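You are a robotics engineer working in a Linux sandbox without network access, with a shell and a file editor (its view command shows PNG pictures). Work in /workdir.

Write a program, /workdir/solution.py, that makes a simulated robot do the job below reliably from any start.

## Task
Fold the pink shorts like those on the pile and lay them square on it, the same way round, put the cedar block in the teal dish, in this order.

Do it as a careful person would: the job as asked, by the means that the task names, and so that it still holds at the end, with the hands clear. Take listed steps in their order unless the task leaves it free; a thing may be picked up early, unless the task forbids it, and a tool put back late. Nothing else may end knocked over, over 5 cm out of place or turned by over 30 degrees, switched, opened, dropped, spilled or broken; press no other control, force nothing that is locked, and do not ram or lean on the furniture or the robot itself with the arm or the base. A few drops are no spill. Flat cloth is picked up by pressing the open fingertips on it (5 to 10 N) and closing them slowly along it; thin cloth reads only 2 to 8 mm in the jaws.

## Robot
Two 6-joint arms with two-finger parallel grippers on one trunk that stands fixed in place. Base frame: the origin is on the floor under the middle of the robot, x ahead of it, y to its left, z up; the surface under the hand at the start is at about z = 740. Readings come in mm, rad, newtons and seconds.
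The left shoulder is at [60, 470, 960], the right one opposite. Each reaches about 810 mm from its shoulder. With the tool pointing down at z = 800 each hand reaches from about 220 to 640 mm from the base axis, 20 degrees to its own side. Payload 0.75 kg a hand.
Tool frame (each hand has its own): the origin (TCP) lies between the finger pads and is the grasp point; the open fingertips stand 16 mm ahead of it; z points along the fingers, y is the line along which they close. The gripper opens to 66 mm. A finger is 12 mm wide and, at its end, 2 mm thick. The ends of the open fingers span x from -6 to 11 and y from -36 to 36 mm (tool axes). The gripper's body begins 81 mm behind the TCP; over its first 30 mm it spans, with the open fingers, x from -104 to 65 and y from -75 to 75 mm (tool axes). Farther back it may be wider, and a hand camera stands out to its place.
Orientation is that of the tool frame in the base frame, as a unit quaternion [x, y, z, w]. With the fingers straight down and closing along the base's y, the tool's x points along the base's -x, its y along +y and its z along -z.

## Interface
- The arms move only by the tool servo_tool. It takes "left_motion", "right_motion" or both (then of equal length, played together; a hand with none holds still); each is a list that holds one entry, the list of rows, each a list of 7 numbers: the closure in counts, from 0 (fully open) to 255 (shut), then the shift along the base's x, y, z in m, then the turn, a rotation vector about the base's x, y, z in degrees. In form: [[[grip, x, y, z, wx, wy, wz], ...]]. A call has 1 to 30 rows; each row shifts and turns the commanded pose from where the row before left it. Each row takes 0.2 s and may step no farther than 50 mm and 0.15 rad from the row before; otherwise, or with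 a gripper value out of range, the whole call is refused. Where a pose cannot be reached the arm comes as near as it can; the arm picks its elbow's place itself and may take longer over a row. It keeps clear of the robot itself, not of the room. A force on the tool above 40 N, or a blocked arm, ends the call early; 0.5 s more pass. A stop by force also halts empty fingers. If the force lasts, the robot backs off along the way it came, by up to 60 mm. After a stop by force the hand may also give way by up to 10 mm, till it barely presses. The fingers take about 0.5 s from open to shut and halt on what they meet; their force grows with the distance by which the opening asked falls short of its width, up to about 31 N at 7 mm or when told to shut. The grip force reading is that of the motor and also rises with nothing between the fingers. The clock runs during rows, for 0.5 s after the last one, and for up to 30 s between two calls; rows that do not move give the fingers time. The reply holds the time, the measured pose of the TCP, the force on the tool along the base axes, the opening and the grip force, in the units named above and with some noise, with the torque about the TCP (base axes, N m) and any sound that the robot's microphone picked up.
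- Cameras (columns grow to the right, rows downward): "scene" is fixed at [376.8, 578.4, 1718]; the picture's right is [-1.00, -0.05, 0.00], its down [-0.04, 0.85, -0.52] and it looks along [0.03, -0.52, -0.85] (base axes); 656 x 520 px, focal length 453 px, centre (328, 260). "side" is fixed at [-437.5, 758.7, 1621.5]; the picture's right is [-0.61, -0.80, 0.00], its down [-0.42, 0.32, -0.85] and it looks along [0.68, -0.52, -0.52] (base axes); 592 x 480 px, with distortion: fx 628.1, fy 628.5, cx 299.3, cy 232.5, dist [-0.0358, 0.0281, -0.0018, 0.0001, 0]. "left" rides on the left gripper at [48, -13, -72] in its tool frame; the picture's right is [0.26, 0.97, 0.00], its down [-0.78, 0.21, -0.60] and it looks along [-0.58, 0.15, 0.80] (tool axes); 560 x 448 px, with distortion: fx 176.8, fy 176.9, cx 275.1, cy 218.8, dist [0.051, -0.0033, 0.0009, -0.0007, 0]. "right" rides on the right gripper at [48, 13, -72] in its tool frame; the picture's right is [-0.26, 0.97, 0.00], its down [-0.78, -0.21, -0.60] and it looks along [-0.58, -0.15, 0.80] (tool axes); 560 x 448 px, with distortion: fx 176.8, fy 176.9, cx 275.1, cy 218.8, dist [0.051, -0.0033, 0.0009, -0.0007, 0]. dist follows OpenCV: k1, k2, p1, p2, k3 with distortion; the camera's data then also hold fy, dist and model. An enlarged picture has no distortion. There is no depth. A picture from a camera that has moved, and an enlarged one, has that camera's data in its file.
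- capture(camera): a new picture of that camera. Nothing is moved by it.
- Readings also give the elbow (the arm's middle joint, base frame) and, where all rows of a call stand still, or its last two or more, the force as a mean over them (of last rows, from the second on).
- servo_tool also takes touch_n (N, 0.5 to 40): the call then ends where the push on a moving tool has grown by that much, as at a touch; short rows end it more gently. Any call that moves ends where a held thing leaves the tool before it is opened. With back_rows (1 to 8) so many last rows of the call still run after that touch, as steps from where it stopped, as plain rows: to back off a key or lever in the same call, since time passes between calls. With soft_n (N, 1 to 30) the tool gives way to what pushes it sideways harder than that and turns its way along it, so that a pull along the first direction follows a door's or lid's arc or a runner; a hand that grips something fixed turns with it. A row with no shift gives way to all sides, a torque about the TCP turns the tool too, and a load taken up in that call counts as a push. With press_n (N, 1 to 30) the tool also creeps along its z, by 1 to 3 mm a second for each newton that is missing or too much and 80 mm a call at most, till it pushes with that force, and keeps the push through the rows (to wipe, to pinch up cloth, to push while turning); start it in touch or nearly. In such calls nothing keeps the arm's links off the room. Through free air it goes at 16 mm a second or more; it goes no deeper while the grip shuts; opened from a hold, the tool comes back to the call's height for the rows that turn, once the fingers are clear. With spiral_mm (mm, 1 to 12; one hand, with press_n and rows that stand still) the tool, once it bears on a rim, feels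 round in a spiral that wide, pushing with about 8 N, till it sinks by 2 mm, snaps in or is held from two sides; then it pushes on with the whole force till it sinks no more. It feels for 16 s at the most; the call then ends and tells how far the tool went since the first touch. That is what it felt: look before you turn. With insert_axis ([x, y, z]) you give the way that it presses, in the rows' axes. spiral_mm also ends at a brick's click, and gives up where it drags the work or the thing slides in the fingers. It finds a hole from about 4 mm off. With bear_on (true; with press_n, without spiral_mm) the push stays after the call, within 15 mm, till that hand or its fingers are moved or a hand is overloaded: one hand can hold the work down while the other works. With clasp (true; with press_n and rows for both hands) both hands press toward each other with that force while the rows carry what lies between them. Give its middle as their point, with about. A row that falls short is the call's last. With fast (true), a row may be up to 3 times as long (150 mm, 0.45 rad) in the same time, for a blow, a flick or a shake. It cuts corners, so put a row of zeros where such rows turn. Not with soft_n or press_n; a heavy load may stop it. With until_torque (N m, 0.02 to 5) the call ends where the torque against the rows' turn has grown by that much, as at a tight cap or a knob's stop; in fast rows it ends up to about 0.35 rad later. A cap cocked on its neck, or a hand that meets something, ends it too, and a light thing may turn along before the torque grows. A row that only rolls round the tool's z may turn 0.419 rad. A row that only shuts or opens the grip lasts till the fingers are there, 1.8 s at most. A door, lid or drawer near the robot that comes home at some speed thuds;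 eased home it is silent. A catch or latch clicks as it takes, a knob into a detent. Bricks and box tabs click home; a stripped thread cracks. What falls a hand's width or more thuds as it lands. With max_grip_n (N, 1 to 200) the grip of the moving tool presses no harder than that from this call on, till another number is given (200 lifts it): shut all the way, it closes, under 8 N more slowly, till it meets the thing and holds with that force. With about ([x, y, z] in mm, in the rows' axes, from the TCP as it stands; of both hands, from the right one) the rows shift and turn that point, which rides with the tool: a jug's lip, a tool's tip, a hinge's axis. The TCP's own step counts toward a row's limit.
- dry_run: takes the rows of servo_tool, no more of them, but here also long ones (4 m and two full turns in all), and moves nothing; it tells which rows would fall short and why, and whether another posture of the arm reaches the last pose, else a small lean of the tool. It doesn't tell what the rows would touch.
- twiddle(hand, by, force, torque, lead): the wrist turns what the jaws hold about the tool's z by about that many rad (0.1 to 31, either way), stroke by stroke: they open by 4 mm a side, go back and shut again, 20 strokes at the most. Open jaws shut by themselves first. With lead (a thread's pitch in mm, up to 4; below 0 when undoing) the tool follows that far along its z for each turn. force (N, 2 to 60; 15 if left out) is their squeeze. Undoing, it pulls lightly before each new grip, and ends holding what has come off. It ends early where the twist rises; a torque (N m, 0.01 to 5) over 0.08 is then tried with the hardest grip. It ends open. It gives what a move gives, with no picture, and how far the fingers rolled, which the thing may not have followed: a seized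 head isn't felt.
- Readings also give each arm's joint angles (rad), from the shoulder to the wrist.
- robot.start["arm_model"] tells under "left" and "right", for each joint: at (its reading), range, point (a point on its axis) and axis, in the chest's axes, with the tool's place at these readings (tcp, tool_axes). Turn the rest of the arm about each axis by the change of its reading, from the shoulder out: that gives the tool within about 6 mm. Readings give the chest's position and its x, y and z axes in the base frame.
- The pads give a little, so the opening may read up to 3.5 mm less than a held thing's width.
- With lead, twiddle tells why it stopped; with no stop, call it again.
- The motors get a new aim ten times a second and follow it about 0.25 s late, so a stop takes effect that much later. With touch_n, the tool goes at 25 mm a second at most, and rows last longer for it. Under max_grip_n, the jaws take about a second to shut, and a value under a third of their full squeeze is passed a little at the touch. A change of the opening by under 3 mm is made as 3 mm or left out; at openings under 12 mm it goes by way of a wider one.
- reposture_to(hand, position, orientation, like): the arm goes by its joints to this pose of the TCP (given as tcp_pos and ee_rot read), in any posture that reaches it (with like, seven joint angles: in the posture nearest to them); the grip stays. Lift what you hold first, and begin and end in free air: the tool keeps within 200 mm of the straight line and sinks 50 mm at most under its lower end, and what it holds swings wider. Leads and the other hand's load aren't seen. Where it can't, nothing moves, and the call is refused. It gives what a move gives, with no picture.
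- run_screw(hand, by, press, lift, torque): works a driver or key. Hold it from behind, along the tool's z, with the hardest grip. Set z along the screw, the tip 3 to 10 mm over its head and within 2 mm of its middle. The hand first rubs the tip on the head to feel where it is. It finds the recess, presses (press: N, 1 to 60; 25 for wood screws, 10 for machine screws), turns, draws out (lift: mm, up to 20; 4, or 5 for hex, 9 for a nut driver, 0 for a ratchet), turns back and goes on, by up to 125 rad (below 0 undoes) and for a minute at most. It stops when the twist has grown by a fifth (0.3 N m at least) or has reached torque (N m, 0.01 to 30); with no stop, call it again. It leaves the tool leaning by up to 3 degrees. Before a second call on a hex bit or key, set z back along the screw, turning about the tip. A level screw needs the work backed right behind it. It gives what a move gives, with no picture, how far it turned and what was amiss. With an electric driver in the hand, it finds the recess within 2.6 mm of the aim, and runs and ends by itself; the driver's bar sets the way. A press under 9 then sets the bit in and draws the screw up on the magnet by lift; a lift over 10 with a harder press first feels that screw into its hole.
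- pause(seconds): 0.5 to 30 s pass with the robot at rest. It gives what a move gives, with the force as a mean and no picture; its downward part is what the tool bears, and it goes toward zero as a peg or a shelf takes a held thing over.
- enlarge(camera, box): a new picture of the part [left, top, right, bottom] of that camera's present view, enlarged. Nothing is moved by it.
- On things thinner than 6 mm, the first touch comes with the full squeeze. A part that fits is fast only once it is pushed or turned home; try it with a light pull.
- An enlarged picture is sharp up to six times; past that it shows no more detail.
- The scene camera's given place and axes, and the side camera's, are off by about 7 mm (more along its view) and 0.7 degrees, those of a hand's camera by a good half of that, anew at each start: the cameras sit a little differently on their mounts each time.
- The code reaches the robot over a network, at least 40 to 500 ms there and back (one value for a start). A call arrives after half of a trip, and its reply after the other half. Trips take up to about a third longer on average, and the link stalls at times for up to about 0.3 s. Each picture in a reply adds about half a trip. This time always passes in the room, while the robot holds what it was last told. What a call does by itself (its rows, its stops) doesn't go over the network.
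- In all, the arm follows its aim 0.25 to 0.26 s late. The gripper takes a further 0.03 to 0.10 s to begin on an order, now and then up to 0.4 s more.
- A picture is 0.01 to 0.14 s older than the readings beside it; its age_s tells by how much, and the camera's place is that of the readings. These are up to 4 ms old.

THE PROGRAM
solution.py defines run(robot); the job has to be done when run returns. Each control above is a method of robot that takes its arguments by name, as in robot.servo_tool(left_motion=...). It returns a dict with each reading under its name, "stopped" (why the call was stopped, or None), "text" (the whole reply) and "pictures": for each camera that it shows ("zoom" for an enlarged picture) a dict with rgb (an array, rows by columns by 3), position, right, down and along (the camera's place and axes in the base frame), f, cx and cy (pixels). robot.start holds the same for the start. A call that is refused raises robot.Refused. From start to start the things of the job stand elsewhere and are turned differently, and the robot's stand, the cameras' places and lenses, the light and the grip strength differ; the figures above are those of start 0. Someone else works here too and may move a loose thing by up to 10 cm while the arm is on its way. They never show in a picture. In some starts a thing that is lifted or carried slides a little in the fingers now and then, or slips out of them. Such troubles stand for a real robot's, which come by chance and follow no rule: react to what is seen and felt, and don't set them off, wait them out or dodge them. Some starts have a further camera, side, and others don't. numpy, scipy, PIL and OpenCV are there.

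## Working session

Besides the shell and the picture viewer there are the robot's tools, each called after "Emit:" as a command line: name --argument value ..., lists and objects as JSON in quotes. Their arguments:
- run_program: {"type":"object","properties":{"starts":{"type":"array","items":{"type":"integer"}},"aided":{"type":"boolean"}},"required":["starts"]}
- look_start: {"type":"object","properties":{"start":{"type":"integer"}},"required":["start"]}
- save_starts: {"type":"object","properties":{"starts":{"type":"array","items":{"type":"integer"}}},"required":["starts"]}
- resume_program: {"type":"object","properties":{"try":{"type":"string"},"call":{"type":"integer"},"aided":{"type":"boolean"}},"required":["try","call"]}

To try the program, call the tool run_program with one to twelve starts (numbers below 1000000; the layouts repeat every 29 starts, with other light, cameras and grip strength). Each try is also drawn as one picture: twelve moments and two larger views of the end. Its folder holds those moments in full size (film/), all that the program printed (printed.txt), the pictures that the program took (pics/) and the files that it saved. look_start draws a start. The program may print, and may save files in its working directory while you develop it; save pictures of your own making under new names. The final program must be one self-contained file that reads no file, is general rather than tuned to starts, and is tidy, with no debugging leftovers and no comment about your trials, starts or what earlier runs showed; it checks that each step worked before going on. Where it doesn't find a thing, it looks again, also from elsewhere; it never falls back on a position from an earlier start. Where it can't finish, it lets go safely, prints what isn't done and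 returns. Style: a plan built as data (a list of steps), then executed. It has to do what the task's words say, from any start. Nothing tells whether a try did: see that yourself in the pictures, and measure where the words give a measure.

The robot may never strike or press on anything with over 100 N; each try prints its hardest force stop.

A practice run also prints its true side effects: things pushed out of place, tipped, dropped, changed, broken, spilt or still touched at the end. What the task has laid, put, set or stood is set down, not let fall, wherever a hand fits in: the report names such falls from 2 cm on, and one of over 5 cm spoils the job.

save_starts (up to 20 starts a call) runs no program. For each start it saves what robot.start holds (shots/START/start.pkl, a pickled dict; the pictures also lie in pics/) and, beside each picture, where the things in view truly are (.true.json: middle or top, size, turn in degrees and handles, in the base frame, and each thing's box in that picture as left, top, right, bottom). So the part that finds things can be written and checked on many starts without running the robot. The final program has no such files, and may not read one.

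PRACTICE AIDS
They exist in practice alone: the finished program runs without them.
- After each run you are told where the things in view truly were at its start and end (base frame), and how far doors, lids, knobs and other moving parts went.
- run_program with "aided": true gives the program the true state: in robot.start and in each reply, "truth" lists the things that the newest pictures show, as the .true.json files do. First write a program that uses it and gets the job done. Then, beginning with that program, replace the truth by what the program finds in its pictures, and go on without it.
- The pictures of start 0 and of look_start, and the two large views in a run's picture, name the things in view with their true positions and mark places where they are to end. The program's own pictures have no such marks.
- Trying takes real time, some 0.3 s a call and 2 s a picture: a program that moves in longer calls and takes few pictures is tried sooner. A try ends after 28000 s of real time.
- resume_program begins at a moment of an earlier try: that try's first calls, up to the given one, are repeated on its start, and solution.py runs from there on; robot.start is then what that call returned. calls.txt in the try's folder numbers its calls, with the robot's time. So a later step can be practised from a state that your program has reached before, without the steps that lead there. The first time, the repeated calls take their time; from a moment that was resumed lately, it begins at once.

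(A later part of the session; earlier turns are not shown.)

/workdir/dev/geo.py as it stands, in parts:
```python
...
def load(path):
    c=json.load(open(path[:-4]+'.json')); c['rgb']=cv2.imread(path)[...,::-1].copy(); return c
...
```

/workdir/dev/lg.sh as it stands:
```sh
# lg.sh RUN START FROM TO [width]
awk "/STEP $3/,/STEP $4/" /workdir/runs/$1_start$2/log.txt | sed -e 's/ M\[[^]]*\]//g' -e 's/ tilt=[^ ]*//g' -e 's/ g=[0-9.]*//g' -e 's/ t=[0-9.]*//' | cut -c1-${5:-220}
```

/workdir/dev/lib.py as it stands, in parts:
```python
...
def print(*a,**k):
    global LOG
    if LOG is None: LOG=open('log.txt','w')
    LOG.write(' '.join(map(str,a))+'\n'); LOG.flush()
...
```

```bash
cd /workdir; bash dev/lg.sh 039 44 join_legs halve 210; bash dev/lg.sh 039 6 join_legs END 230
```

```text
STEP join_legs W=95
 n: gaps [29.5 31. ];
17 slide:586 l[285,185,861] e[1,0,9] F[1,-1,4] w=66.0 a[-0.3,-0.6,-0.2] r[336,-133,852] e[-1,-6,0] F[-7,-8,1] w=66.0 a[-1.9,-0.3,0.0] 
18 press:438 l[284,184,762] e[0,-1,8] F[2,-1,3] w=66.0 a[-0.6,-0.6,-0.2] r[338,-130,758] e[1,-3,4] F[0,2,4] w=66.0 a[-1.3,-0.6,0.1] 
19 press:442 l[284,185,743] e[0,-1,9] F[-1,0,10] w=66.0 a[-0.6,-0.5,-0.2] r[337,-128,741] e[1,-4,7] F[-6,-7,14] w=65.5 a[-1.0,-0.7,0.4] 
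20 press:447 l[284,185,742] e[0,-1,14] F[-3,5,24] w=66.0 a[-0.7,-0.6,-0.0] r[338,-127,741] e[2,-2,10] F[-4,-8,18] w=65.5 a[-0.7,-1.0,0.5] 
21 slide:590 l[298,144,743] e[5,6,14] F[-6,11,23] w=66.0 a[-1.0,-0.7,1.0] r[338,-83,741] e[10,-6,10] F[-4,-12,15] w=65.2 a[-0.4,-1.1,-1.0] 
22 slide:591 l[296,146,772] e[-6,7,-7] F[0,0,-7] w=66.0 a[0.7,0.5,-0.1] r[333,-85,766] e[-5,-9,-15] F[0,1,-6] w=66.0 a[-2.8,0.3,0.2] 
STEP take_middle W=155
23 take_middle:630 l[576,148,890] e[-4,2,-2] F[-8,6,4] w=66.0 a[0.1,0.7,-0.6] r[300,-5,869] e[0,-5,-3] F[-7,-14,-2] w=66.0 a[-1.8,-0.9,0.2] 
 FIND JOINED [693.2,76.1,0.7,-5.4,-0.0,12.9,-25.2]  0.77 0.53 l[0.9,-0.6,1.1,3.4,3.0,-0.3]off[2,6,1] r[-0.9,-0.1,-0.4,-1.7,-4.0,4.6]off[-1,-14,5]
 slit 2.0 999.0
27 press:438 l[635,77,759] e[-4,5,-3] F[-10,10,7] w=66.0 a[0.1,0.9,-0.5] r[273,71,750] e[-2,-7,-4] F[-5,-16,5] w=66.0 a[-2.0,-0.3,0.2] 
28 press:442 l[646,69,754] e[3,1,16] F[-10,8,16] w=66.0 a[0.4,-1.2,-1.7] r[277,80,740] e[1,-3,10] F[-4,-9,16] w=66.0 a[-1.1,-0.8,-0.2] 
29 press:447 r[278,81,740] e[1,-2,13] F[-6,-14,18] w=66.0 a[-1.0,-0.8,-0.1] 
 SNAP pressed 31 [[241,-238,742],[180,286,740],[655,257,779],[712,-118,749]] [701,75,743] 783.0
32 pinch:461 l[649,71,754] e[7,3,17] F[-2,1,11] w=4.5 a[-1.1,-1.1,-0.3] r[280,83,740] e[3,1,12] F[3,10,14] w=3.2 a[-0.3,-1.1,-0.3] 
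 SNAP shut 34 [[242,-242,742],[191,285,751],[675,239,747],[714,-106,753]] [693,77,772] 773.0
35 take_middle:645 l[642,76,761] e[-8,1,-21] F[14,-13,-11] w=4.2 a[0.5,1.2,-1.1] r[296,74,872] e[1,-6,-23] F[10,23,-2] w=3.2 a[-3.7,0.1,-0.0] 
 n: retreat [185  27];
 SNAP test 39 [[243,-243,742],[175,163,745],[658,238,748],[712,-98,754]] [686,81,776] 890.0
40 spread_legs:660 l[645,71,754] e[6,-1,20] F[-3,2,14] w=4.5 a[-1.0,-1.5,-0.9] 
41 spread_legs:661 l[643,69,755] e[4,-4,21] F[-3,3,2] w=65.8 a[-0.7,-1.8,-1.5] 
42 spread_legs:662 l[343,419,1023] e[3,-1,3] F[9,-2,2] w=66.0 a[-0.7,-0.3,0.0] 
43 spread_legs:664 r[276,32,745] e[1,-4,3] F[-2,-5,7] w=3.2 a[-1.1,-0.5,0.1] 
44 spread_legs:665 r[275,33,744] e[1,-3,2] F[1,2,5] w=65.8 a[-0.9,-0.6,0.1] 
45 spread_legs:666 r[273,27,831] e[-1,-8,-21] F[2,2,-6] w=66.0 a[-3.3,0.3,-0.0] 
46 slide:586 l[289,201,858] e[-3,5,6] F[-5,5,1] w=66.0 a[-0.2,-0.0,-0.2] r[288,17,849] e[-2,-4,-3] F[-7,-16,0] w=66.0 a[-1.6,-0.4,0.0] 
47 press:438 l[292,196,763] e[0,1,8] F[1,-1,4] w=66.0 a[-0.9,-0.5,-0.2] r[289,17,756] e[-1,-3,2] F[0,2,4] w=66.0 a[-1.2,-0.5,0.2] 
48 press:442 l[292,195,742] e[1,0,9] F[0,1,8] w=66.0 a[-0.9,-0.5,-0.2] r[290,21,741] e[0,-2,8] F[-5,-11,13] w=65.5 a[-0.8,-0.6,0.2] 
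49 press:447 l[293,194,741] e[1,-1,14] F[-3,5,22] w=66.0 a[-1.2,-0.7,-0.2] r[290,22,741] e[0,-1,10] F[-5,-13,15] w=65.5 a[-0.7,-0.7,0.2] 
50 slide:590 l[293,298,741] e[0,-27,14] F[6,-14,6] w=63.2 a[-2.7,-1.9,-1.7] r[290,23,741] e[0,-1,10] F[-5,-11,14] w=65.5 a[-0.6,-0.7,0.3] 
51 slide:591 l[297,326,778] e[-6,1,0] F[-2,1,-8] w=66.0 a[-0.4,0.7,-0.1] r[297,13,760] e[-3,-10,-21] F[0,2,-7] w=66.0 a[-3.2,0.3,0.0] 
52 slide:586 l[301,207,855] e[-2,2,3] F[-5,6,0] w=66.0 a[-0.4,0.1,0.1] r[298,-50,840] e[-1,-5,-12] F[7,13,-4] w=66.0 a[-2.5,0.5,-0.1] 
53 press:438 l[303,205,761] e[0,0,7] F[1,-2,4] w=66.0 a[-0.6,-0.2,0.2] r[300,-49,757] e[0,-4,3] F[1,1,2] w=66.0 a[-1.2,-0.2,-0.1] 
54 press:442 l[303,204,742] e[0,-1,9] F[-2,2,12] w=65.8 a[-0.8,-0.4,-0.1] r[301,-45,742] e[1,-4,9] F[-5,-10,14] w=65.5 a[-0.9,-0.3,-0.0] 
55 press:447 l[304,203,741] e[1,-2,13] F[-5,4,20] w=65.5 a[-1.2,-0.6,-0.5] r[301,-44,741] e[2,-3,10] F[-5,-10,16] w=65.5 a[-0.7,-0.4,0.1] 
56 slide:590 l[289,244,742] e[10,-13,13] F[10,-13,7] w=64.5 a[-2.6,-2.6,-1.4] r[315,-109,740] e[-3,10,9] F[4,11,10] w=66.0 a[0.1,-1.4,1.0] 
57 slide:591 l[283,261,777] e[-6,4,-2] F[0,1,-7] w=66.0 a[0.0,0.7,0.1] r[322,-129,769] e[-6,-10,-13] F[0,2,-8] w=66.0 a[-2.5,0.5,0.2] 
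 SNAP spread 58 [[286,-304,742],[163,153,708],[627,238,754],[728,-100,751]] [687,80,755] 775.0
59 overlook:565 l[331,210,1061] e[1,0,1] F[-7,7,-5] w=66.0 a[-0.5,0.4,0.2] r[331,-211,1051] e[1,-1,-9] F[1,2,-5] w=66.0 a[-2.1,0.6,-0.1] 
 FIND SHORTS [703.5,93.6,11.0]  0.61 0.41 l[0.4,-0.8,0.3,1.1,1.0,1.2]off[-1,4,3] r[-0.1,-0.3,0.4,-1.3,-1.7,1.7]off[0,-11,2]
 n: gaps [-18.5 -18.5];
63 slide:586 l[299,127,860] e[1,1,8] F[0,-1,4] w=66.0 a[-0.3,-0.5,-0.3] r[338,-97,851] e[-1,-8,-1] F[-6,-9,1] w=66.0 a[-1.7,-0.2,-0.3] 
64 press:438 l[299,126,762] e[1,0,8] F[1,-2,3] w=66.0 a[-0.3,-0.6,-0.3] r[341,-92,757] e[2,-4,3] F[1,1,3] w=66.0 a[-1.0,-0.5,-0.2] 
65 press:442 l[299,127,743] e[2,0,10] F[0,0,12] w=66.0 a[-0.5,-0.7,-0.2] r[340,-88,742] e[2,-3,9] F[-6,-9,17] w=65.5 a[-0.7,-0.7,0.1] 
66 press:447 l[299,126,743] e[2,-1,13] F[-2,2,21] w=66.0 a[-0.6,-0.9,-0.1] 
67 slide:590 l[299,126,743] e[2,-1,13] F[-1,2,22] w=66.0 a[-0.6,-0.9,-0.1] r[340,-88,742] e[2,-2,9] F[-2,-5,15] w=65.5 a[-0.5,-0.9,0.1] 
68 slide:591 l[303,134,772] e[-4,7,-8] F[0,1,-7] w=66.0 a[0.9,0.4,-0.1] r[344,-96,768] e[-4,-10,-15] F[0,1,-7] w=66.0 a[-2.7,0.4,0.1] 
69 take_middle:630 l[584,149,890] e[-2,4,-2] F[-7,5,3] w=66.0 a[0.0,0.6,-0.3] r[308,-16,870] e[0,-6,-2] F[-8,-13,0] w=66.0 a[-1.8,-0.7,-0.0] 
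 FIND JOINED [700.2,96.6,18.2,60.5,14.5,-12.6,-4.0]  0.74 0.63 l[-0.4,-1.3,1.1,3.6,1.8,3.4]off[2,4,5] r[-0.9,-0.3,0.7,-2.6,-1.9,6.9]off[-2,-11,7]
 slit 18.2 -16.0
73 press:438 l[638,78,757] e[-3,4,-5] F[-12,12,7] w=66.0 a[0.4,0.7,-0.5] r[312,-64,757] e[-1,-3,3] F[1,2,3] w=66.0 a[-0.8,-0.6,-0.2] 
74 press:442 l[642,75,754] e[-2,5,16] F[-15,14,7] w=66.0 a[0.0,0.0,-0.8] r[312,-63,742] e[-1,-5,12] F[-5,-9,13] w=65.8 a[-0.6,-0.7,0.1] !! left hand out of reach, approached as far as the arm can: row 2 (row 2:
75 press:442 l[642,75,754] e[-2,5,16] F[-13,12,8] w=66.0 a[0.2,-0.0,-0.9] r[314,-60,741] e[1,-2,11] F[-5,-9,20] w=65.5 a[-0.1,-1.0,0.2] !! left hand out of reach, approached as far as the arm can: row 1 (row 1:
76 press:447 l[643,74,753] e[1,0,10] F[9,-10,5] w=66.0 a[0.0,-1.0,-1.6] r[314,-58,741] e[2,0,13] F[-6,-10,21] w=65.5 a[0.0,-1.0,0.2] 
77 press:447 l[643,74,753] e[1,-1,13] F[10,-10,5] w=66.0 a[0.1,-1.0,-1.7] !! left hand out of reach, approached as far as the arm can: row 1 (row 1: joint 2 at its end (1 is at the shoulder); short by 5.0 mm an
78 press:447 l[643,73,753] e[0,-1,13] F[7,-10,8] w=66.0 a[-0.1,-1.5,-1.9] 
 SNAP pressed 80 [[286,-304,742],[164,155,704],[627,238,754],[729,-102,751]] [691,76,754] 775.0
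81 pinch:461 l[643,73,754] e[1,-1,14] F[-9,11,11] w=4.5 a[-0.7,-1.4,-1.4] r[315,-54,742] e[2,4,13] F[0,1,17] w=3.5 a[0.4,-1.3,0.2] 
 SNAP shut 83 [[286,-276,755],[162,152,723],[645,217,748],[732,-79,750]] [685,82,777] 786.0
84 take_middle:645 l[632,80,762] e[-8,4,-23] F[14,-16,-9] w=4.5 a[1.3,1.0,-1.2] r[330,-65,876] e[-2,-7,-19] F[2,3,-8] w=3.2 a[-2.8,0.4,-0.2] 
 n: retreat [88 47];
 SNAP test 88 [[272,-207,747],[162,28,721],[607,217,749],[712,-62,766]] [674,93,786] 899.0
STEP halve W=834
STEP join_legs W=75
 n: gaps [29.5 29.5];
17 slide:586 l[295,204,860] e[1,-1,8] F[1,-1,4] w=66.0 a[-0.2,-0.6,-0.0] r[328,-117,852] e[1,-8,0] F[-4,-6,2] w=66.0 a[-1.4,-0.3,0.1] 
18 press:438 l[294,204,762] e[0,-1,8] F[1,-3,4] w=66.0 a[-0.3,-0.5,-0.1] r[328,-114,758] e[1,-5,4] F[2,1,3] w=66.0 a[-0.8,-0.4,-0.1] 
19 press:442 l[295,203,746] e[1,-2,13] F[-3,3,27] w=66.0 a[-0.5,-0.7,0.3] r[328,-109,742] e[2,-4,9] F[-6,-8,15] w=65.3 a[-0.5,-0.6,-0.1] 
20 slide:590 l[305,164,747] e[6,6,13] F[-6,11,26] w=66.0 a[-0.8,-0.7,1.2] r[330,-65,742] e[9,-7,9] F[-4,-11,13] w=65.3 a[-0.2,-1.1,-1.0] 
21 slide:591 l[302,165,776] e[-8,7,-7] F[-1,1,-7] w=66.0 a[0.8,1.0,0.2] r[327,-67,769] e[-4,-9,-14] F[0,2,-7] w=66.0 a[-2.5,0.3,0.1] 
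STEP take_middle W=112
22 take_middle:630 l[576,148,886] e[-6,4,-6] F[-9,6,3] w=66.0 a[-0.1,1.2,-0.2] r[300,15,869] e[1,-6,-3] F[-9,-16,0] w=66.0 a[-1.4,-0.6,0.1] 
 FIND JOINED [718.1,87.8,4.6,44.0,8.0,-0.6,-3.1]  0.81 0.69 l[-1.0,-0.8,0.2,1.9,-1.7,3.2]off[7,3,1] r[-0.3,-0.1,0.5,-8.1,-1.7,4.7]off[-10,3,0]
 slit 45.9 2.0
26 press:438 l[639,84,756] e[-4,5,-5] F[-12,10,6] w=66.0 a[0.4,1.0,-0.6] r[304,47,756] e[2,-6,2] F[1,2,2] w=66.0 a[-1.1,-0.4,-0.1] 
27 press:442 l[651,76,753] e[4,1,15] F[-10,8,16] w=66.0 a[0.3,-1.4,-1.8] r[304,54,740] e[5,-4,10] F[-6,-15,14] w=65.6 a[-0.6,-0.7,-0.1] 
28 press:447 r[305,56,740] e[5,-2,13] F[-7,-14,16] w=66.0 a[-0.2,-0.8,-0.2] 
 SNAP pressed 30 [[228,-217,742],[198,316,742],[689,273,745],[710,-120,749]] [707,74,742] 756.0
31 pinch:461 l[655,79,753] e[8,4,15] F[1,0,11] w=4.4 a[-0.9,-1.4,-0.0] r[306,58,741] e[6,0,13] F[-4,-11,14] w=6.5 a[0.4,-1.2,-0.3] 
 SNAP shut 33 [[218,-181,753],[210,317,748],[697,242,745],[705,-111,751]] [699,71,774] 774.0
34 take_middle:645 l[645,84,757] e[-8,1,-25] F[14,-12,-9] w=4.2 a[0.6,1.6,-0.3] r[320,47,872] e[-1,-9,-23] F[6,12,-5] w=3.1 a[-3.4,0.6,-0.4] 
 n: retreat [-1 69];
 SNAP test 38 [[196,-98,754],[210,317,747],[696,241,745],[682,-107,752]] [689,74,777] 890.0
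39 spread_legs:660 l[650,80,753] e[6,2,19] F[-8,5,16] w=4.2 a[-1.0,-1.3,-0.2] 
40 spread_legs:661 l[647,76,754] e[4,-3,20] F[-1,0,0] w=65.6 a[-0.8,-1.5,-1.0] 
41 spread_legs:662 l[342,418,1021] e[2,-2,1] F[9,-2,2] w=66.0 a[-0.8,0.2,-0.0] 
42 spread_legs:664 r[301,83,744] e[2,-5,2] F[-7,-16,9] w=3.1 a[-1.0,-0.8,-0.3] 
43 spread_legs:665 r[298,89,748] e[-1,2,6] F[-5,-11,8] w=65.5 a[-0.2,-1.1,-0.2] 
44 spread_legs:666 r[298,81,826] e[-1,-6,-26] F[2,4,-5] w=66.0 a[-3.0,0.4,-0.4] 
45 slide:586 l[305,113,853] e[-7,3,1] F[-6,8,1] w=66.0 a[0.1,0.6,0.0] r[327,-103,840] e[-2,-5,-12] F[7,12,-4] w=66.0 a[-1.8,0.3,-0.1] 
46 press:438 l[311,109,759] e[-1,-1,5] F[1,-3,5] w=66.0 a[-0.6,-0.3,-0.1] r[329,-101,757] e[0,-3,3] F[0,1,4] w=66.0 a[-0.9,-0.4,0.4] 
47 press:442 l[314,106,747] e[1,-4,14] F[-3,5,22] w=65.3 a[-1.6,-0.9,-0.5] r[330,-99,742] e[2,-3,9] F[-6,-8,17] w=65.5 a[-0.4,-0.6,0.3] 
48 slide:590 l[314,105,747] e[1,-6,14] F[-4,5,20] w=66.0 a[-1.9,-1.0,-0.4] r[332,-166,741] e[-4,18,8] F[4,14,8] w=66.0 a[1.3,-1.8,1.3] 
49 slide:591 l[315,116,772] e[-8,5,-11] F[0,0,-7] w=66.0 a[0.9,0.9,0.2] r[340,-194,772] e[-5,-9,-11] F[0,0,-6] w=66.0 a[-1.9,0.3,0.2] 
50 slide:586 l[316,182,849] e[-1,-1,-3] F[7,-9,-4] w=66.0 a[-0.1,0.4,0.3] r[334,-72,850] e[-3,-6,-2] F[-7,-9,1] w=66.0 a[-1.2,-0.5,0.5] 
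51 press:438 l[316,182,758] e[-1,-1,4] F[2,-2,3] w=66.0 a[-0.6,-0.3,-0.1] r[336,-69,757] e[-1,-3,3] F[0,1,4] w=66.0 a[-1.0,-0.6,0.4] 
52 press:442 l[317,181,745] e[-1,-2,12] F[-6,4,27] w=66.0 a[-0.8,-0.6,0.1] r[338,-66,742] e[0,-2,9] F[-7,-8,14] w=65.5 a[-0.5,-0.8,0.4] 
53 slide:590 l[291,206,746] e[10,-11,13] F[8,-8,16] w=65.3 a[-2.3,-2.3,-0.4] r[322,-146,741] e[2,9,8] F[6,10,9] w=66.0 a[0.6,-1.7,0.7] 
54 slide:591 l[284,221,777] e[-7,4,-6] F[-1,1,-7] w=66.0 a[0.5,0.9,0.0] r[326,-163,772] e[-5,-9,-11] F[1,2,-7] w=66.0 a[-1.9,0.4,0.1] 
 SNAP spread 55 [[200,-249,742],[171,321,730],[657,249,745],[679,-142,749]] [669,52,745] 767.0
56 overlook:565 l[329,209,1056] e[-1,-1,-4] F[-4,4,-5] w=66.0 a[0.1,0.5,0.3] r[329,-211,1050] e[-1,-1,-10] F[2,2,-4] w=66.0 a[-1.7,0.7,0.3] 
 FIND SHORTS [663.3,62.8,6.3]  0.81 0.64 l[-0.5,1.0,-0.4,-2.1,5.0,4.6]off[3,9,3] r[-0.3,-0.3,0.9,-0.3,-4.1,3.1]off[-2,0,-1]
 n: gaps [31.  26.5];
60 slide:586 l[257,178,856] e[0,0,4] F[0,-1,4] w=66.0 a[-0.5,-0.6,-0.2] r[290,-139,855] e[0,-5,3] F[-2,-3,2] w=66.0 a[-1.2,-0.8,0.2] 
61 press:438 l[258,178,762] e[1,0,7] F[1,-2,3] w=66.0 a[-0.4,-0.5,-0.2] r[291,-137,760] e[1,-3,4] F[1,2,4] w=66.0 a[-1.0,-0.8,0.1] 
62 press:442 l[258,178,746] e[2,-1,12] F[2,1,24] w=66.0 a[-0.6,-0.6,0.5] r[292,-135,742] e[2,-4,8] F[-2,-5,13] w=65.5 a[-0.6,-0.9,0.2] 
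63 press:447 l[258,178,746] e[3,-1,12] F[1,3,26] w=66.0 a[-0.8,-0.6,0.8] r[292,-135,742] e[2,-4,10] F[-4,-7,18] w=65.3 a[-0.5,-0.9,0.5] 
64 slide:590 l[266,134,746] e[6,4,13] F[-6,14,28] w=66.0 a[-0.7,-0.4,2.0] r[295,-94,741] e[10,-7,9] F[-3,-12,15] w=65.1 a[0.1,-0.9,-0.6] 
65 slide:591 l[264,134,774] e[-6,5,-9] F[-1,0,-6] w=66.0 a[0.9,0.8,-0.1] r[289,-98,768] e[-6,-11,-13] F[2,1,-6] w=66.0 a[-2.2,0.6,0.1] 
66 take_middle:630 l[542,120,890] e[-4,2,-2] F[-7,7,1] w=66.0 a[0.1,1.1,-0.5] r[263,-13,869] e[0,-5,-3] F[-7,-14,0] w=66.0 a[-1.3,-0.8,0.2] 
 FIND JOINED [673.7,61.4,2.7,37.5,44.2,-13.5,-12.1]  0.71 0.52 l[-1.2,-0.3,-0.1,0.5,-3.4,-0.8]off[6,1,-3] r[-1.2,0.4,0.1,-0.1,-2.6,0.7]off[-2,2,-4]
 slit 27.5 -14.0
70 press:438 l[620,58,755] e[-6,2,-7] F[-10,9,7] w=66.0 a[0.2,1.0,-0.6] r[259,11,757] e[1,-3,1] F[1,1,4] w=66.0 a[-1.1,-0.7,-0.1] 
71 press:442 l[632,51,752] e[1,-3,14] F[-9,8,15] w=66.0 a[0.2,-1.3,-1.9] r[260,14,740] e[3,-4,8] F[-4,-13,17] w=66.0 a[-0.7,-0.8,-0.4] 
72 press:447 r[260,15,740] e[3,-2,13] F[-4,-12,21] w=66.0 a[-0.6,-0.8,-0.7] 
 SNAP pressed 74 [[189,-213,742],[169,276,730],[659,244,745],[676,-148,749]] [681,46,743] 763.0
75 pinch:461 l[637,55,752] e[7,1,15] F[-4,4,14] w=4.9 a[-0.8,-1.2,-0.7] r[263,19,740] e[6,1,13] F[3,3,18] w=6.1 a[0.3,-1.2,-0.5] 
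 SNAP shut 77 [[190,-187,742],[178,269,747],[668,216,745],[676,-130,752]] [676,49,775] 776.0
78 take_middle:645 l[629,63,758] e[-7,3,-24] F[12,-11,-10] w=4.8 a[0.5,1.6,-0.7] r[279,10,875] e[1,-8,-20] F[1,2,-7] w=4.1 a[-2.6,0.1,-0.6] 
 n: retreat [73 78];
 SNAP test 82 [[166,-109,736],[151,163,746],[634,223,745],[653,-122,753]] [669,57,778] 916.0
STEP halve W=614
83 halve:690 l[598,-74,957] e[-5,-4,-10] F[-9,10,4] w=4.4 a[0.7,0.5,-0.5] r[260,-200,1029] e[5,0,-9] F[9,12,0] w=3.9 a[-1.3,-0.2,-0.2] 
 SNAP hang 84 [[174,-179,835],[180,-179,777],[611,-62,789],[606,-107,782]] [637,-59,969] 1062.0
85 halve:696 l[608,-7,861] e[-24,-213,107] F[6,-5,-10] w=4.4 a[-16.6,-11.5,19.0] r[257,-90,926] e[2,-268,172] F[-6,-13,-3] w=3.9 a[-58.1,-11.8,7.5] !! left hand out of reach, approached as far as the arm can: row 5 (row 5: the arm
86 halve:698 l[611,-4,863] e[0,-3,-3] F[6,-9,-10] w=22.4 a[-0.1,-0.2,0.3] r[257,-89,926] e[2,-3,-2] F[-4,-8,-1] w=21.9 a[-0.9,-0.6,0.3] 
87 halve:699 l[631,234,781] e[-2,-4,21] F[-14,3,4] w=22.4 a[-2.4,-0.4,0.5] r[255,214,748] e[0,-9,-8] F[-6,-15,6] w=21.9 a[-1.7,-0.2,-0.5] 
88 halve:700 l[631,221,869] e[-2,-1,-1] F[1,-1,-7] w=22.4 a[-1.9,1.2,0.6] r[256,202,840] e[1,-6,-26] F[8,18,-7] w=21.9 a[-2.3,0.2,-0.7] 
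STEP see_halved W=726
89 travel:414 l[501,310,956] e[161,-110,-64] F[13,-2,-1] w=45.4 a[-18.5,-13.9,-3.9] r[302,-128,943] e[-38,292,-77] F[7,8,-1] w=45.9 a[22.6,1.6,7.6] !! left hand out of reach, approached as far as the arm can: row 8 (row 8: joint 6
92 travel:421 l[340,420,1027] e[0,0,7] F[10,-1,2] w=65.5 a[-1.0,-0.2,-0.3] r[340,-423,1017] e[0,-3,-3] F[-3,0,-5] w=66.0 a[-0.7,0.7,0.3] 
93 travel:414 l[216,598,924] e[1,-2,14] F[1,1,5] w=65.5 a[-1.4,-0.7,-0.4] r[212,-676,911] e[-3,4,1] F[-5,5,0] w=66.0 a[0.1,0.2,0.1] 
 FIND HALVED [643.6,78.4,-2.2,-22.6,-89.1,-12.3,-4.0]  0.53 0.53
95 travel:414 l[337,418,1027] e[-3,-2,7] F[-8,0,-5] w=65.5 a[-1.1,0.0,-0.5] r[337,-424,1017] e[-3,-4,-3] F[-7,-1,-4] w=66.0 a[-0.7,0.1,0.2] 
STEP fetch_pile W=745
 SNAP halved 96 [[159,-178,716],[183,-203,720],[565,-8,741],[627,-127,749]] [640,29,796] 796.0
97 see_pile:719 r[348,-462,1079] e[-2,-2,-1] F[-6,0,-4] w=66.0 a[-0.9,0.1,0.1] 
 FIND PILE [368.6,-459.6,8.2] err[-3.4,-1.6,1.2] 0.88 0.75 r[0.8,-2.6,-0.0,4.9,0.5,-0.9]off[3,5,-5]
 goal [392.0,-250.0,10.0]
 n: shove [ 368.6 -459.6    8.2] way [ 11.7 104.8   0.9] u -38;
100 push:740 r[355,-644,747] e[-1,-3,4] F[1,-2,4] w=0.0 a[0.8,-0.2,-0.1] 
101 push:745 r[352,-632,742] e[-3,0,0] F[4,-3,0] w=0.0 a[1.3,0.3,0.0] 
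102 push:745 r[352,-577,742] e[-5,-3,-3] F[8,-5,-7] w=0.0 a[1.2,0.6,-0.3] 
103 push:745 r[358,-543,744] e[-4,-4,-3] F[9,-4,-8] w=0.0 a[1.1,0.9,0.0] 
104 push:745 r[361,-509,745] e[-4,-4,-3] F[9,-5,-9] w=0.0 a[0.9,1.0,-0.3] 
105 push:747 r[370,-542,891] e[-2,2,-7] F[2,0,-6] w=0.0 a[1.4,1.1,0.1] 
106 see_pile:719 r[371,-358,1078] e[1,-3,-2] F[-8,-3,-5] w=66.0 a[-1.0,0.2,0.3] 
 FIND PILE [380.1,-357.8,7.7] err[-2.9,-0.8,1.7] 0.91 0.78 r[0.6,-1.3,0.3,1.4,0.0,1.9]off[0,4,-3]
 n: shove [ 380.1 -357.8    7.7] way [ 11.9 107.8   2.3] u -33;
109 push:740 r[373,-543,747] e[2,-3,4] F[1,-2,5] w=0.0 a[0.8,-0.3,-0.2] 
110 push:745 r[369,-532,744] e[0,-2,2] F[3,-1,2] w=0.0 a[0.7,0.0,0.2] 
111 push:745 r[370,-477,741] e[-3,-6,-3] F[8,-3,-8] w=0.0 a[0.8,0.6,-0.6] 
112 push:745 r[373,-442,743] e[-6,-7,-4] F[-2,-3,-7] w=0.0 a[0.6,1.0,-0.6] 
113 push:745 r[381,-409,747] e[-4,-9,-2] F[-3,-4,-4] w=0.0 a[0.2,0.7,-0.8] 
114 push:747 r[390,-442,892] e[-2,-3,-7] F[3,0,-6] w=0.0 a[0.5,1.3,0.0] 
115 see_pile:719 r[382,-254,1080] e[0,-4,0] F[-8,-5,-5] w=66.0 a[-1.2,0.2,0.4] 
 FIND PILE [378.3,-256.5,11.7] err[-3.7,-1.5,1.7] 0.86 0.74 r[0.2,-0.6,0.7,0.1,-0.1,-2.0]off[-1,4,-7]
STEP see_cross_line W=824
118 travel:414 l[339,417,1029] e[-1,-3,9] F[-2,1,0] w=65.5 a[-1.1,-0.1,-0.6] r[342,-420,1019] e[2,0,-1] F[9,3,3] w=66.0 a[-1.1,0.8,-0.0] 
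119 travel:414 l[214,597,923] e[-1,-3,13] F[0,1,5] w=65.5 a[-1.4,-0.8,-0.4] r[214,-679,910] e[-1,1,0] F[-4,6,-1] w=66.0 a[-0.3,0.2,0.0] 
 FIND HALVED [650.3,82.2,-0.9,-17.0,-28.0,-11.0,-17.3]  0.35 0.38
121 travel:414 l[336,418,1025] e[-4,-2,5] F[-5,2,-6] w=65.5 a[-1.1,0.0,-0.6] r[338,-422,1019] e[-2,-2,-1] F[-6,-1,-4] w=66.0 a[-0.6,0.3,0.2] 
122 overlook:565 l[327,211,1066] e[-3,1,6] F[-6,7,-6] w=65.5 a[-0.8,0.1,-0.8] r[330,-214,1058] e[0,-4,-2] F[-5,-6,-5] w=66.0 a[-1.3,0.1,0.4] 
 FIND HALVED [673.6,69.5,-19.3,-12.6,-13.7,-28.1,9.9]  0.31 0.29 l[-0.2,-0.0,-0.0,0.0,-0.1,0.2]off[5,4,-2] r[0.1,-0.1,0.1,0.3,0.4,0.1]off[-1,5,-4]
126 travel:414 l[340,420,1028] e[0,0,8] F[10,-1,4] w=65.5 a[-0.9,0.3,-0.4] r[342,-423,1020] e[2,-3,0] F[10,1,2] w=66.0 a[-1.0,0.9,-0.0] 
127 travel:414 l[215,599,926] e[0,-1,16] F[1,1,5] w=65.5 a[-1.4,-0.7,-0.4] r[217,-679,913] e[2,1,3] F[-3,3,0] w=66.0 a[-0.1,0.3,0.0] 
 FIND HALVED [649.3,82.4,-0.8,-17.2,-28.1,-10.5,-18.0]  0.35 0.38
129 travel:414 l[334,420,1027] e[-6,0,7] F[-7,2,-5] w=65.5 a[-1.1,0.0,-0.5] r[340,-425,1018] e[0,-5,-2] F[-7,-1,-3] w=66.0 a[-0.6,0.2,0.2] 
130 overlook:565 l[327,211,1068] e[-3,1,8] F[-6,7,-6] w=65.5 a[-0.9,0.1,-0.6] r[331,-216,1061] e[1,-6,1] F[-6,-6,-4] w=66.0 a[-1.2,0.1,0.4] 
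 FIND HALVED [674.8,69.6,-19.4,-12.0,-13.0,-28.5,8.5]  0.31 0.28 l[-0.3,-0.0,-0.0,-0.0,-0.4,0.4]off[5,4,-1] r[0.2,-0.2,0.0,0.4,0.4,0.2]off[-1,5,-4]
134 travel:414 l[341,418,1029] e[1,-2,9] F[10,-1,4] w=65.5 a[-0.9,0.5,-0.4] r[344,-424,1017] e[4,-4,-3] F[10,2,2] w=66.0 a[-1.0,0.9,-0.1] 
135 travel:414 l[216,596,921] e[1,-4,11] F[-1,1,4] w=65.5 a[-1.5,-0.8,-0.5] r[215,-679,912] e[0,1,2] F[-5,5,0] w=66.0 a[0.0,0.3,0.1] 
 FIND HALVED [650.2,82.5,-0.7,-17.2,-27.4,-11.3,-17.1]  0.35 0.38
137 travel:414 l[335,417,1028] e[-5,-3,8] F[-7,1,-5] w=65.5 a[-1.1,0.0,-0.5] r[341,-425,1021] e[1,-5,1] F[-6,-2,-4] w=66.0 a[-0.6,0.3,0.2] 
138 overlook:565 l[328,211,1065] e[-2,1,5] F[-8,6,-7] w=65.5 a[-0.8,-0.0,-0.8] r[332,-216,1057] e[2,-6,-3] F[-7,-6,-5] w=66.0 a[-1.3,0.2,0.5] 
 FIND HALVED [676.4,68.3,-19.8,-10.9,-13.2,-25.5,4.7]  0.31 0.28 l[-0.4,-0.1,-0.0,0.2,-0.4,0.5]off[5,4,-1] r[0.2,-0.2,0.0,0.3,0.4,0.2]off[-1,5,-4]
PRINT Stopped: three tries did not do it. Not done: find the cross line of the shorts; measure the pile; take the shorts by their cross line; fold the shorts across; lay the shorts square on the pile; let go of the shorts; check t
 SNAP failed 143 [[152,-129,724],[183,-150,724],[566,-6,741],[605,-123,750]] [644,63,762] 784.0
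144 clear_hands:1090 l[329,211,1066] e[-1,1,6] F[-6,6,-6] w=65.5 a[-0.9,-0.0,-0.6] r[332,-215,1058] e[2,-5,-2] F[-6,-6,-4] w=66.0 a[-1.2,0.1,0.4] 
145 travel:414 l[342,417,1028] e[2,-3,8] F[10,-1,4] w=65.5 a[-0.9,0.5,-0.3] r[344,-421,1021] e[4,-1,1] F[9,2,4] w=66.0 a[-1.0,0.9,-0.0] 
```

```bash
cd /workdir; ls shots | head -40 | tr '\n' ' '; python3 - <<'P'
import json,glob
for s in range(29):
    fs=glob.glob(f'shots/{s}/*.true.json')+glob.glob(f'shots/{s}/pics/*.true.json')
    T={}
    for f in fs:
        j=json.load(open(f)); 
        for t in (j if isinstance(j,list) else j.get('things',j.get('truth',[]))): T.setdefault(t['name'],{}).update(t)
    if not T: print(s,'none'); continue
    g=lambda n:[round(x) for x in T[n]['centre'][:2]]+[round(T[n].get('yaw',0))] if n in T and 'centre' in T[n] else None
    print(s,'dish',g('teal dish'),'pile',g('folded blue shorts'),'block',g('cedar block'),'neck',[round(x) for x in T['pink shorts']['neck'][:2]],[[round(x) for x in c[:2]] for c in T['pink shorts']['own_corners']], [n for n in T if n not in('teal dish','folded blue shorts','cedar block','pink shorts','folded yellow shorts')])
P
bash dev/lg.sh 039 44 survey join_legs 200; cat dev/mv.py
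```

```text
0 1 10 11 12 13 14 15 16 17 18 19 2 20 21 22 23 24 25 26 27 28 29 3 30 31 32 33 34 35 36 37 38 39 4 5 6 7 8 9 0 dish [558, 427, -95] pile [311, -415, -91] block [622, -364, 84] neck [668, 90] [[188, -227], [188, 407], [668, 289], [667, -105]] []
1 dish [602, 303, -94] pile None block [546, -484, 44] neck [668, -10] [[188, -327], [188, 307], [668, 189], [667, -205]] []
2 dish [456, 394, -90] pile None block [604, -350, -61] neck [668, -10] [[188, -327], [188, 307], [668, 189], [667, -205]] []
3 dish [612, 424, -82] pile [359, -423, -89] block [638, -433, -116] neck [668, 90] [[188, -227], [188, 407], [668, 289], [667, -105]] []
4 dish None pile [407, -418, -89] block [651, -271, -57] neck [718, 90] [[238, -227], [238, 407], [718, 289], [717, -105]] []
5 dish [521, 498, -113] pile [310, -417, -89] block [659, -393, -101] neck [668, 90] [[188, -227], [188, 407], [668, 289], [667, -105]] []
6 dish None pile [372, -458, -83] block [620, -338, -118] neck [718, 40] [[238, -277], [238, 357], [718, 239], [717, -155]] []
7 dish [451, 439, -82] pile [367, -443, -84] block [646, -395, -134] neck [718, 40] [[238, -277], [238, 357], [718, 239], [717, -155]] []
8 dish [555, 341, -103] pile [333, -503, -94] block [614, -477, 45] neck [668, -10] [[188, -327], [188, 307], [668, 189], [667, -205]] []
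9 dish [430, 363, -94] pile [335, -496, -84] block [594, -419, 57] neck [668, -10] [[188, -327], [188, 307], [668, 189], [667, -205]] []
10 dish [531, 336, -76] pile [410, -549, -85] block [615, -551, 141] neck [718, -60] [[238, -377], [238, 257], [718, 139], [717, -255]] []
11 dish [526, 395, -76] pile [400, -472, -91] block [639, -344, -55] neck [668, 40] [[188, -277], [188, 357], [668, 239], [667, -155]] []
12 dish [604, 335, -96] pile None block [605, -389, 91] neck [668, -10] [[188, -327], [188, 307], [668, 189], [667, -205]] []
13 dish [604, 438, -128] pile [313, -469, -90] block [713, -258, -162] neck [668, 40] [[188, -277], [188, 357], [668, 239], [667, -155]] []
14 dish [447, 380, -87] pile [399, -510, -84] block [637, -381, -99] neck [668, -10] [[188, -327], [188, 307], [668, 189], [667, -205]] []
15 dish [614, 294, -87] pile [398, -549, -85] block [716, -347, -123] neck [718, -60] [[238, -377], [238, 257], [718, 139], [717, -255]] []
16 dish [621, 379, -125] pile [386, -445, -92] block [719, -362, -97] neck [668, 40] [[188, -277], [188, 357], [668, 239], [667, -155]] []
17 dish [595, 275, -90] pile [401, -538, -88] block [753, -406, -19] neck [718, -60] [[238, -377], [238, 257], [718, 139], [717, -255]] []
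18 dish [405, 386, -125] pile None block [638, -454, -39] neck [668, -10] [[188, -327], [188, 307], [668, 189], [667, -205]] []
19 dish [585, 321, -84] pile [391, -545, -83] block [721, -427, -169] neck [718, -60] [[238, -377], [238, 257], [718, 139], [717, -255]] []
20 dish [473, 408, -109] pile [316, -457, -90] block [567, -467, -115] neck [668, 40] [[188, -277], [188, 357], [668, 239], [667, -155]] []
21 dish [638, 364, -117] pile [342, -457, -80] block [719, -252, -98] neck [668, 40] [[188, -277], [188, 357], [668, 239], [667, -155]] []
22 dish [619, 453, -123] pile [356, -413, -91] block [702, -274, 142] neck [668, 90] [[188, -227], [188, 407], [668, 289], [667, -105]] []
23 dish None pile [380, -547, -93] block [629, -427, 170] neck [668, -60] [[188, -377], [188, 257], [668, 139], [667, -255]] []
24 dish None pile [379, -448, -84] block [634, -488, 139] neck [718, 40] [[238, -277], [238, 357], [718, 239], [717, -155]] []
25 dish [645, 327, -125] pile None block [612, -456, -160] neck [668, -10] [[188, -327], [188, 307], [668, 189], [667, -205]] []
26 dish None pile [413, -486, -89] block [635, -452, -126] neck [718, -10] [[238, -327], [238, 307], [718, 189], [717, -205]] []
27 dish None pile [373, -505, -86] block [661, -428, -52] neck [668, -10] [[188, -327], [188, 307], [668, 189], [667, -205]] []
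28 dish [550, 409, -112] pile [406, -473, -90] block [655, -400, 0] neck [668, 40] [[188, -277], [188, 357], [668, 239], [667, -155]] []
STEP survey W=1
1 overlook:565 l[333,207,1059] e[3,-3,-1] F[8,-9,3] w=66.0 a[0.0,0.3,-0.1] r[329,-213,1061] e[-1,-3,1] F[-6,-6,-5] w=66.0 a[-1.1,-0.0,0.3] 
5 travel:414 l[331,211,1060] e[2,-1,0] F[10,-8,6] w=66.0 a[0.3,0.5,0.2] 
 FIND DISH [615.5,295.2,3.4] err[1.5,1.2,0.4] 0.83 0.9 l[0.2,-0.5,0.0,-1.0,-0.1,1.7]off[-3,2,3]
STEP centre_shorts W=18
 CAL [719.1,-61.0,0.1] [1,-1] left[1.0,2.5,0.7,-1.7,2.6,1.4] right[-0.2,4.3,1.0,0.9,-9.6,0.3] scene[0.2,0.5,0.1,0.8,6.9,-1.8] [[-2,3,0],[1,-10,0]]
8 slide:586 l[475,121,852] e[-6,2,0] F[-10,9,1] w=66.0 a[0.3,0.4,-0.1] r[475,-245,852] e[-6,-3,0] F[-9,-5,1] w=66.0 a[-1.4,0.6,-0.2] 
9 press:438 l[478,118,759] e[-3,-1,5] F[0,0,3] w=66.0 a[-0.3,-0.1,-0.3] r[480,-243,758] e[-2,-1,4] F[0,1,4] w=66.0 a[-0.9,0.0,-0.1] 
10 press:442 l[480,119,743] e[-2,-1,10] F[-8,6,12] w=66.0 a[-0.3,-0.3,-0.1] r[481,-242,742] e[-2,-2,9] F[-10,-6,16] w=65.8 a[-0.8,-0.2,0.0] 
11 slide:590 l[437,233,744] e[0,-13,11] F[8,-9,8] w=65.2 a[-1.6,-1.4,-1.1] r[482,-128,742] e[7,-9,9] F[-7,-10,12] w=65.8 a[-0.9,-1.0,-0.7] 
12 slide:591 l[439,250,774] e[-8,3,-9] F[1,-1,-8] w=66.0 a[0.0,1.0,0.0] r[476,-127,763] e[-9,-8,-20] F[2,2,-7] w=66.0 a[-2.8,1.4,0.1] 
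13 overlook:565 l[331,208,1054] e[1,-2,-6] F[2,-1,-5] w=66.0 a[0.2,0.8,-0.0] r[332,-213,1052] e[2,-3,-8] F[2,1,-5] w=66.0 a[-2.3,0.6,0.3] 
 FIND SHORTS [697.0,94.5,9.5]  0.83 0.73 l[0.1,0.3,0.3,-5.6,2.7,9.3]off[-7,5,11] r[-0.2,-0.5,-0.5,0.1,-0.6,-1.2]off[1,-10,-1]
STEP join_legs W=95
import sys,glob,cv2,json,numpy as np
sys.path.insert(0,'/workdir/dev')
from geo import *
import sol
# usage: mv.py view cols width run tags [starts]   view: scene/side/left/right (raw), top (scene from above), htop (right cam from above), ltop
view,cols,W,run,tags=sys.argv[1],int(sys.argv[2]),int(sys.argv[3]),sys.argv[4],sys.argv[5].split(','); ims=[]
ds=sorted(glob.glob(f'/workdir/runs/{run}_start*'),key=lambda f:int(f.split('start')[1]))
cam={'top':'scene','half':'scene','pack':'right','spack':'scene','ltop':'left','rtop':'right'}.get(view,view)
for d in ds:
    s=d.split('start')[1]
    if len(sys.argv)>6 and s not in sys.argv[6:]: continue
    L=open(d+'/log.txt').read().split('\n'); st=json.load(open(d+'/state.json')); caps=[int(l.split()[0]) for l in open(d+'/calls.txt') if 'capture' in l or 'enlarge' in l]; al=[f for f in sorted(glob.glob(f'{d}/pics/*.png')) if '/000_' not in f]; fs=[(n,f) for n,f in zip(caps,al) if f.endswith(cam+'.png')]
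    for tag in tags:
        n=int(tag) if tag.isdigit() else next((int(l.split()[2]) for l in L[::-1] if l.startswith(f' SNAP {tag} ')),None)
        if n is None: continue
        f=[f for k,f in fs if k<=n][-1]; p=load(f); im=p['rgb']; P=sol.Picture(cam,p,st['errors'][cam],np.array(p['position'])+100.2*np.array(p['along'])-12.7*np.array(p['down']) if cam in sol.HANDS else None)
        def rect(F,u,v,z,s):
            U,V=np.meshgrid(np.arange(*u,-s),np.arange(*v,-s),indexing='ij'); uv=P.pixels(F.at(U,V,z)).astype(np.float32)
            return cv2.remap(p['rgb'],uv[...,0],uv[...,1],cv2.INTER_CUBIC)
        if view in('top','ltop','rtop'): im=grid(rect(sol.Frame(0,0,0),(800,120),(480,-560),746,1.5),(120,800),(-560,480),1.5)
        elif view=='half': im=grid(rect(sol.Frame(0,0,0),(740,140),(300,-180),748,1),(140,740),(-180,300),1)
        elif view in('pack','spack'):
            t=[l for l in L if l.startswith(f' RESULT {tag} ')][-1].split(); im=rect(sol.Frame(*json.loads(t[-2]),float(t[-1])),(200,-200),(220,-220),783,.8); cv2.rectangle(im,(77,76),(473,424),(0,255,0),1)
        elif cam in('scene','side'):
            uv=project(p,np.array([[x,y,z] for x in(170,720) for y in(-480,330) for z in(740,950)]))
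            lo=np.maximum(np.nanmin(uv,0),0).astype(int); hi=np.minimum(np.nanmax(uv,0),im.shape[1::-1]).astype(int); im=im[lo[1]:hi[1],lo[0]:hi[0]]
        H=int(W*(0.8 if view in('scene','side','left','right') else im.shape[0]/im.shape[1])); k=min(W/im.shape[1],H/im.shape[0])
        im=cv2.resize(im,None,fx=k,fy=k,interpolation=cv2.INTER_AREA if k<1 else cv2.INTER_CUBIC); o=np.zeros((H,W,3),np.uint8); o[:im.shape[0],:im.shape[1]]=im[:H,:W]
        cv2.putText(o,f'{s} {tag}',(4,H-6),0,0.55,(0,255,0),2); ims.append(o)
while len(ims)%cols: ims.append(ims[0]*0)
cv2.imwrite('/workdir/dev/v.png',np.vstack([np.hstack(ims[i:i+cols]) for i in range(0,len(ims),cols)])[...,::-1])
```

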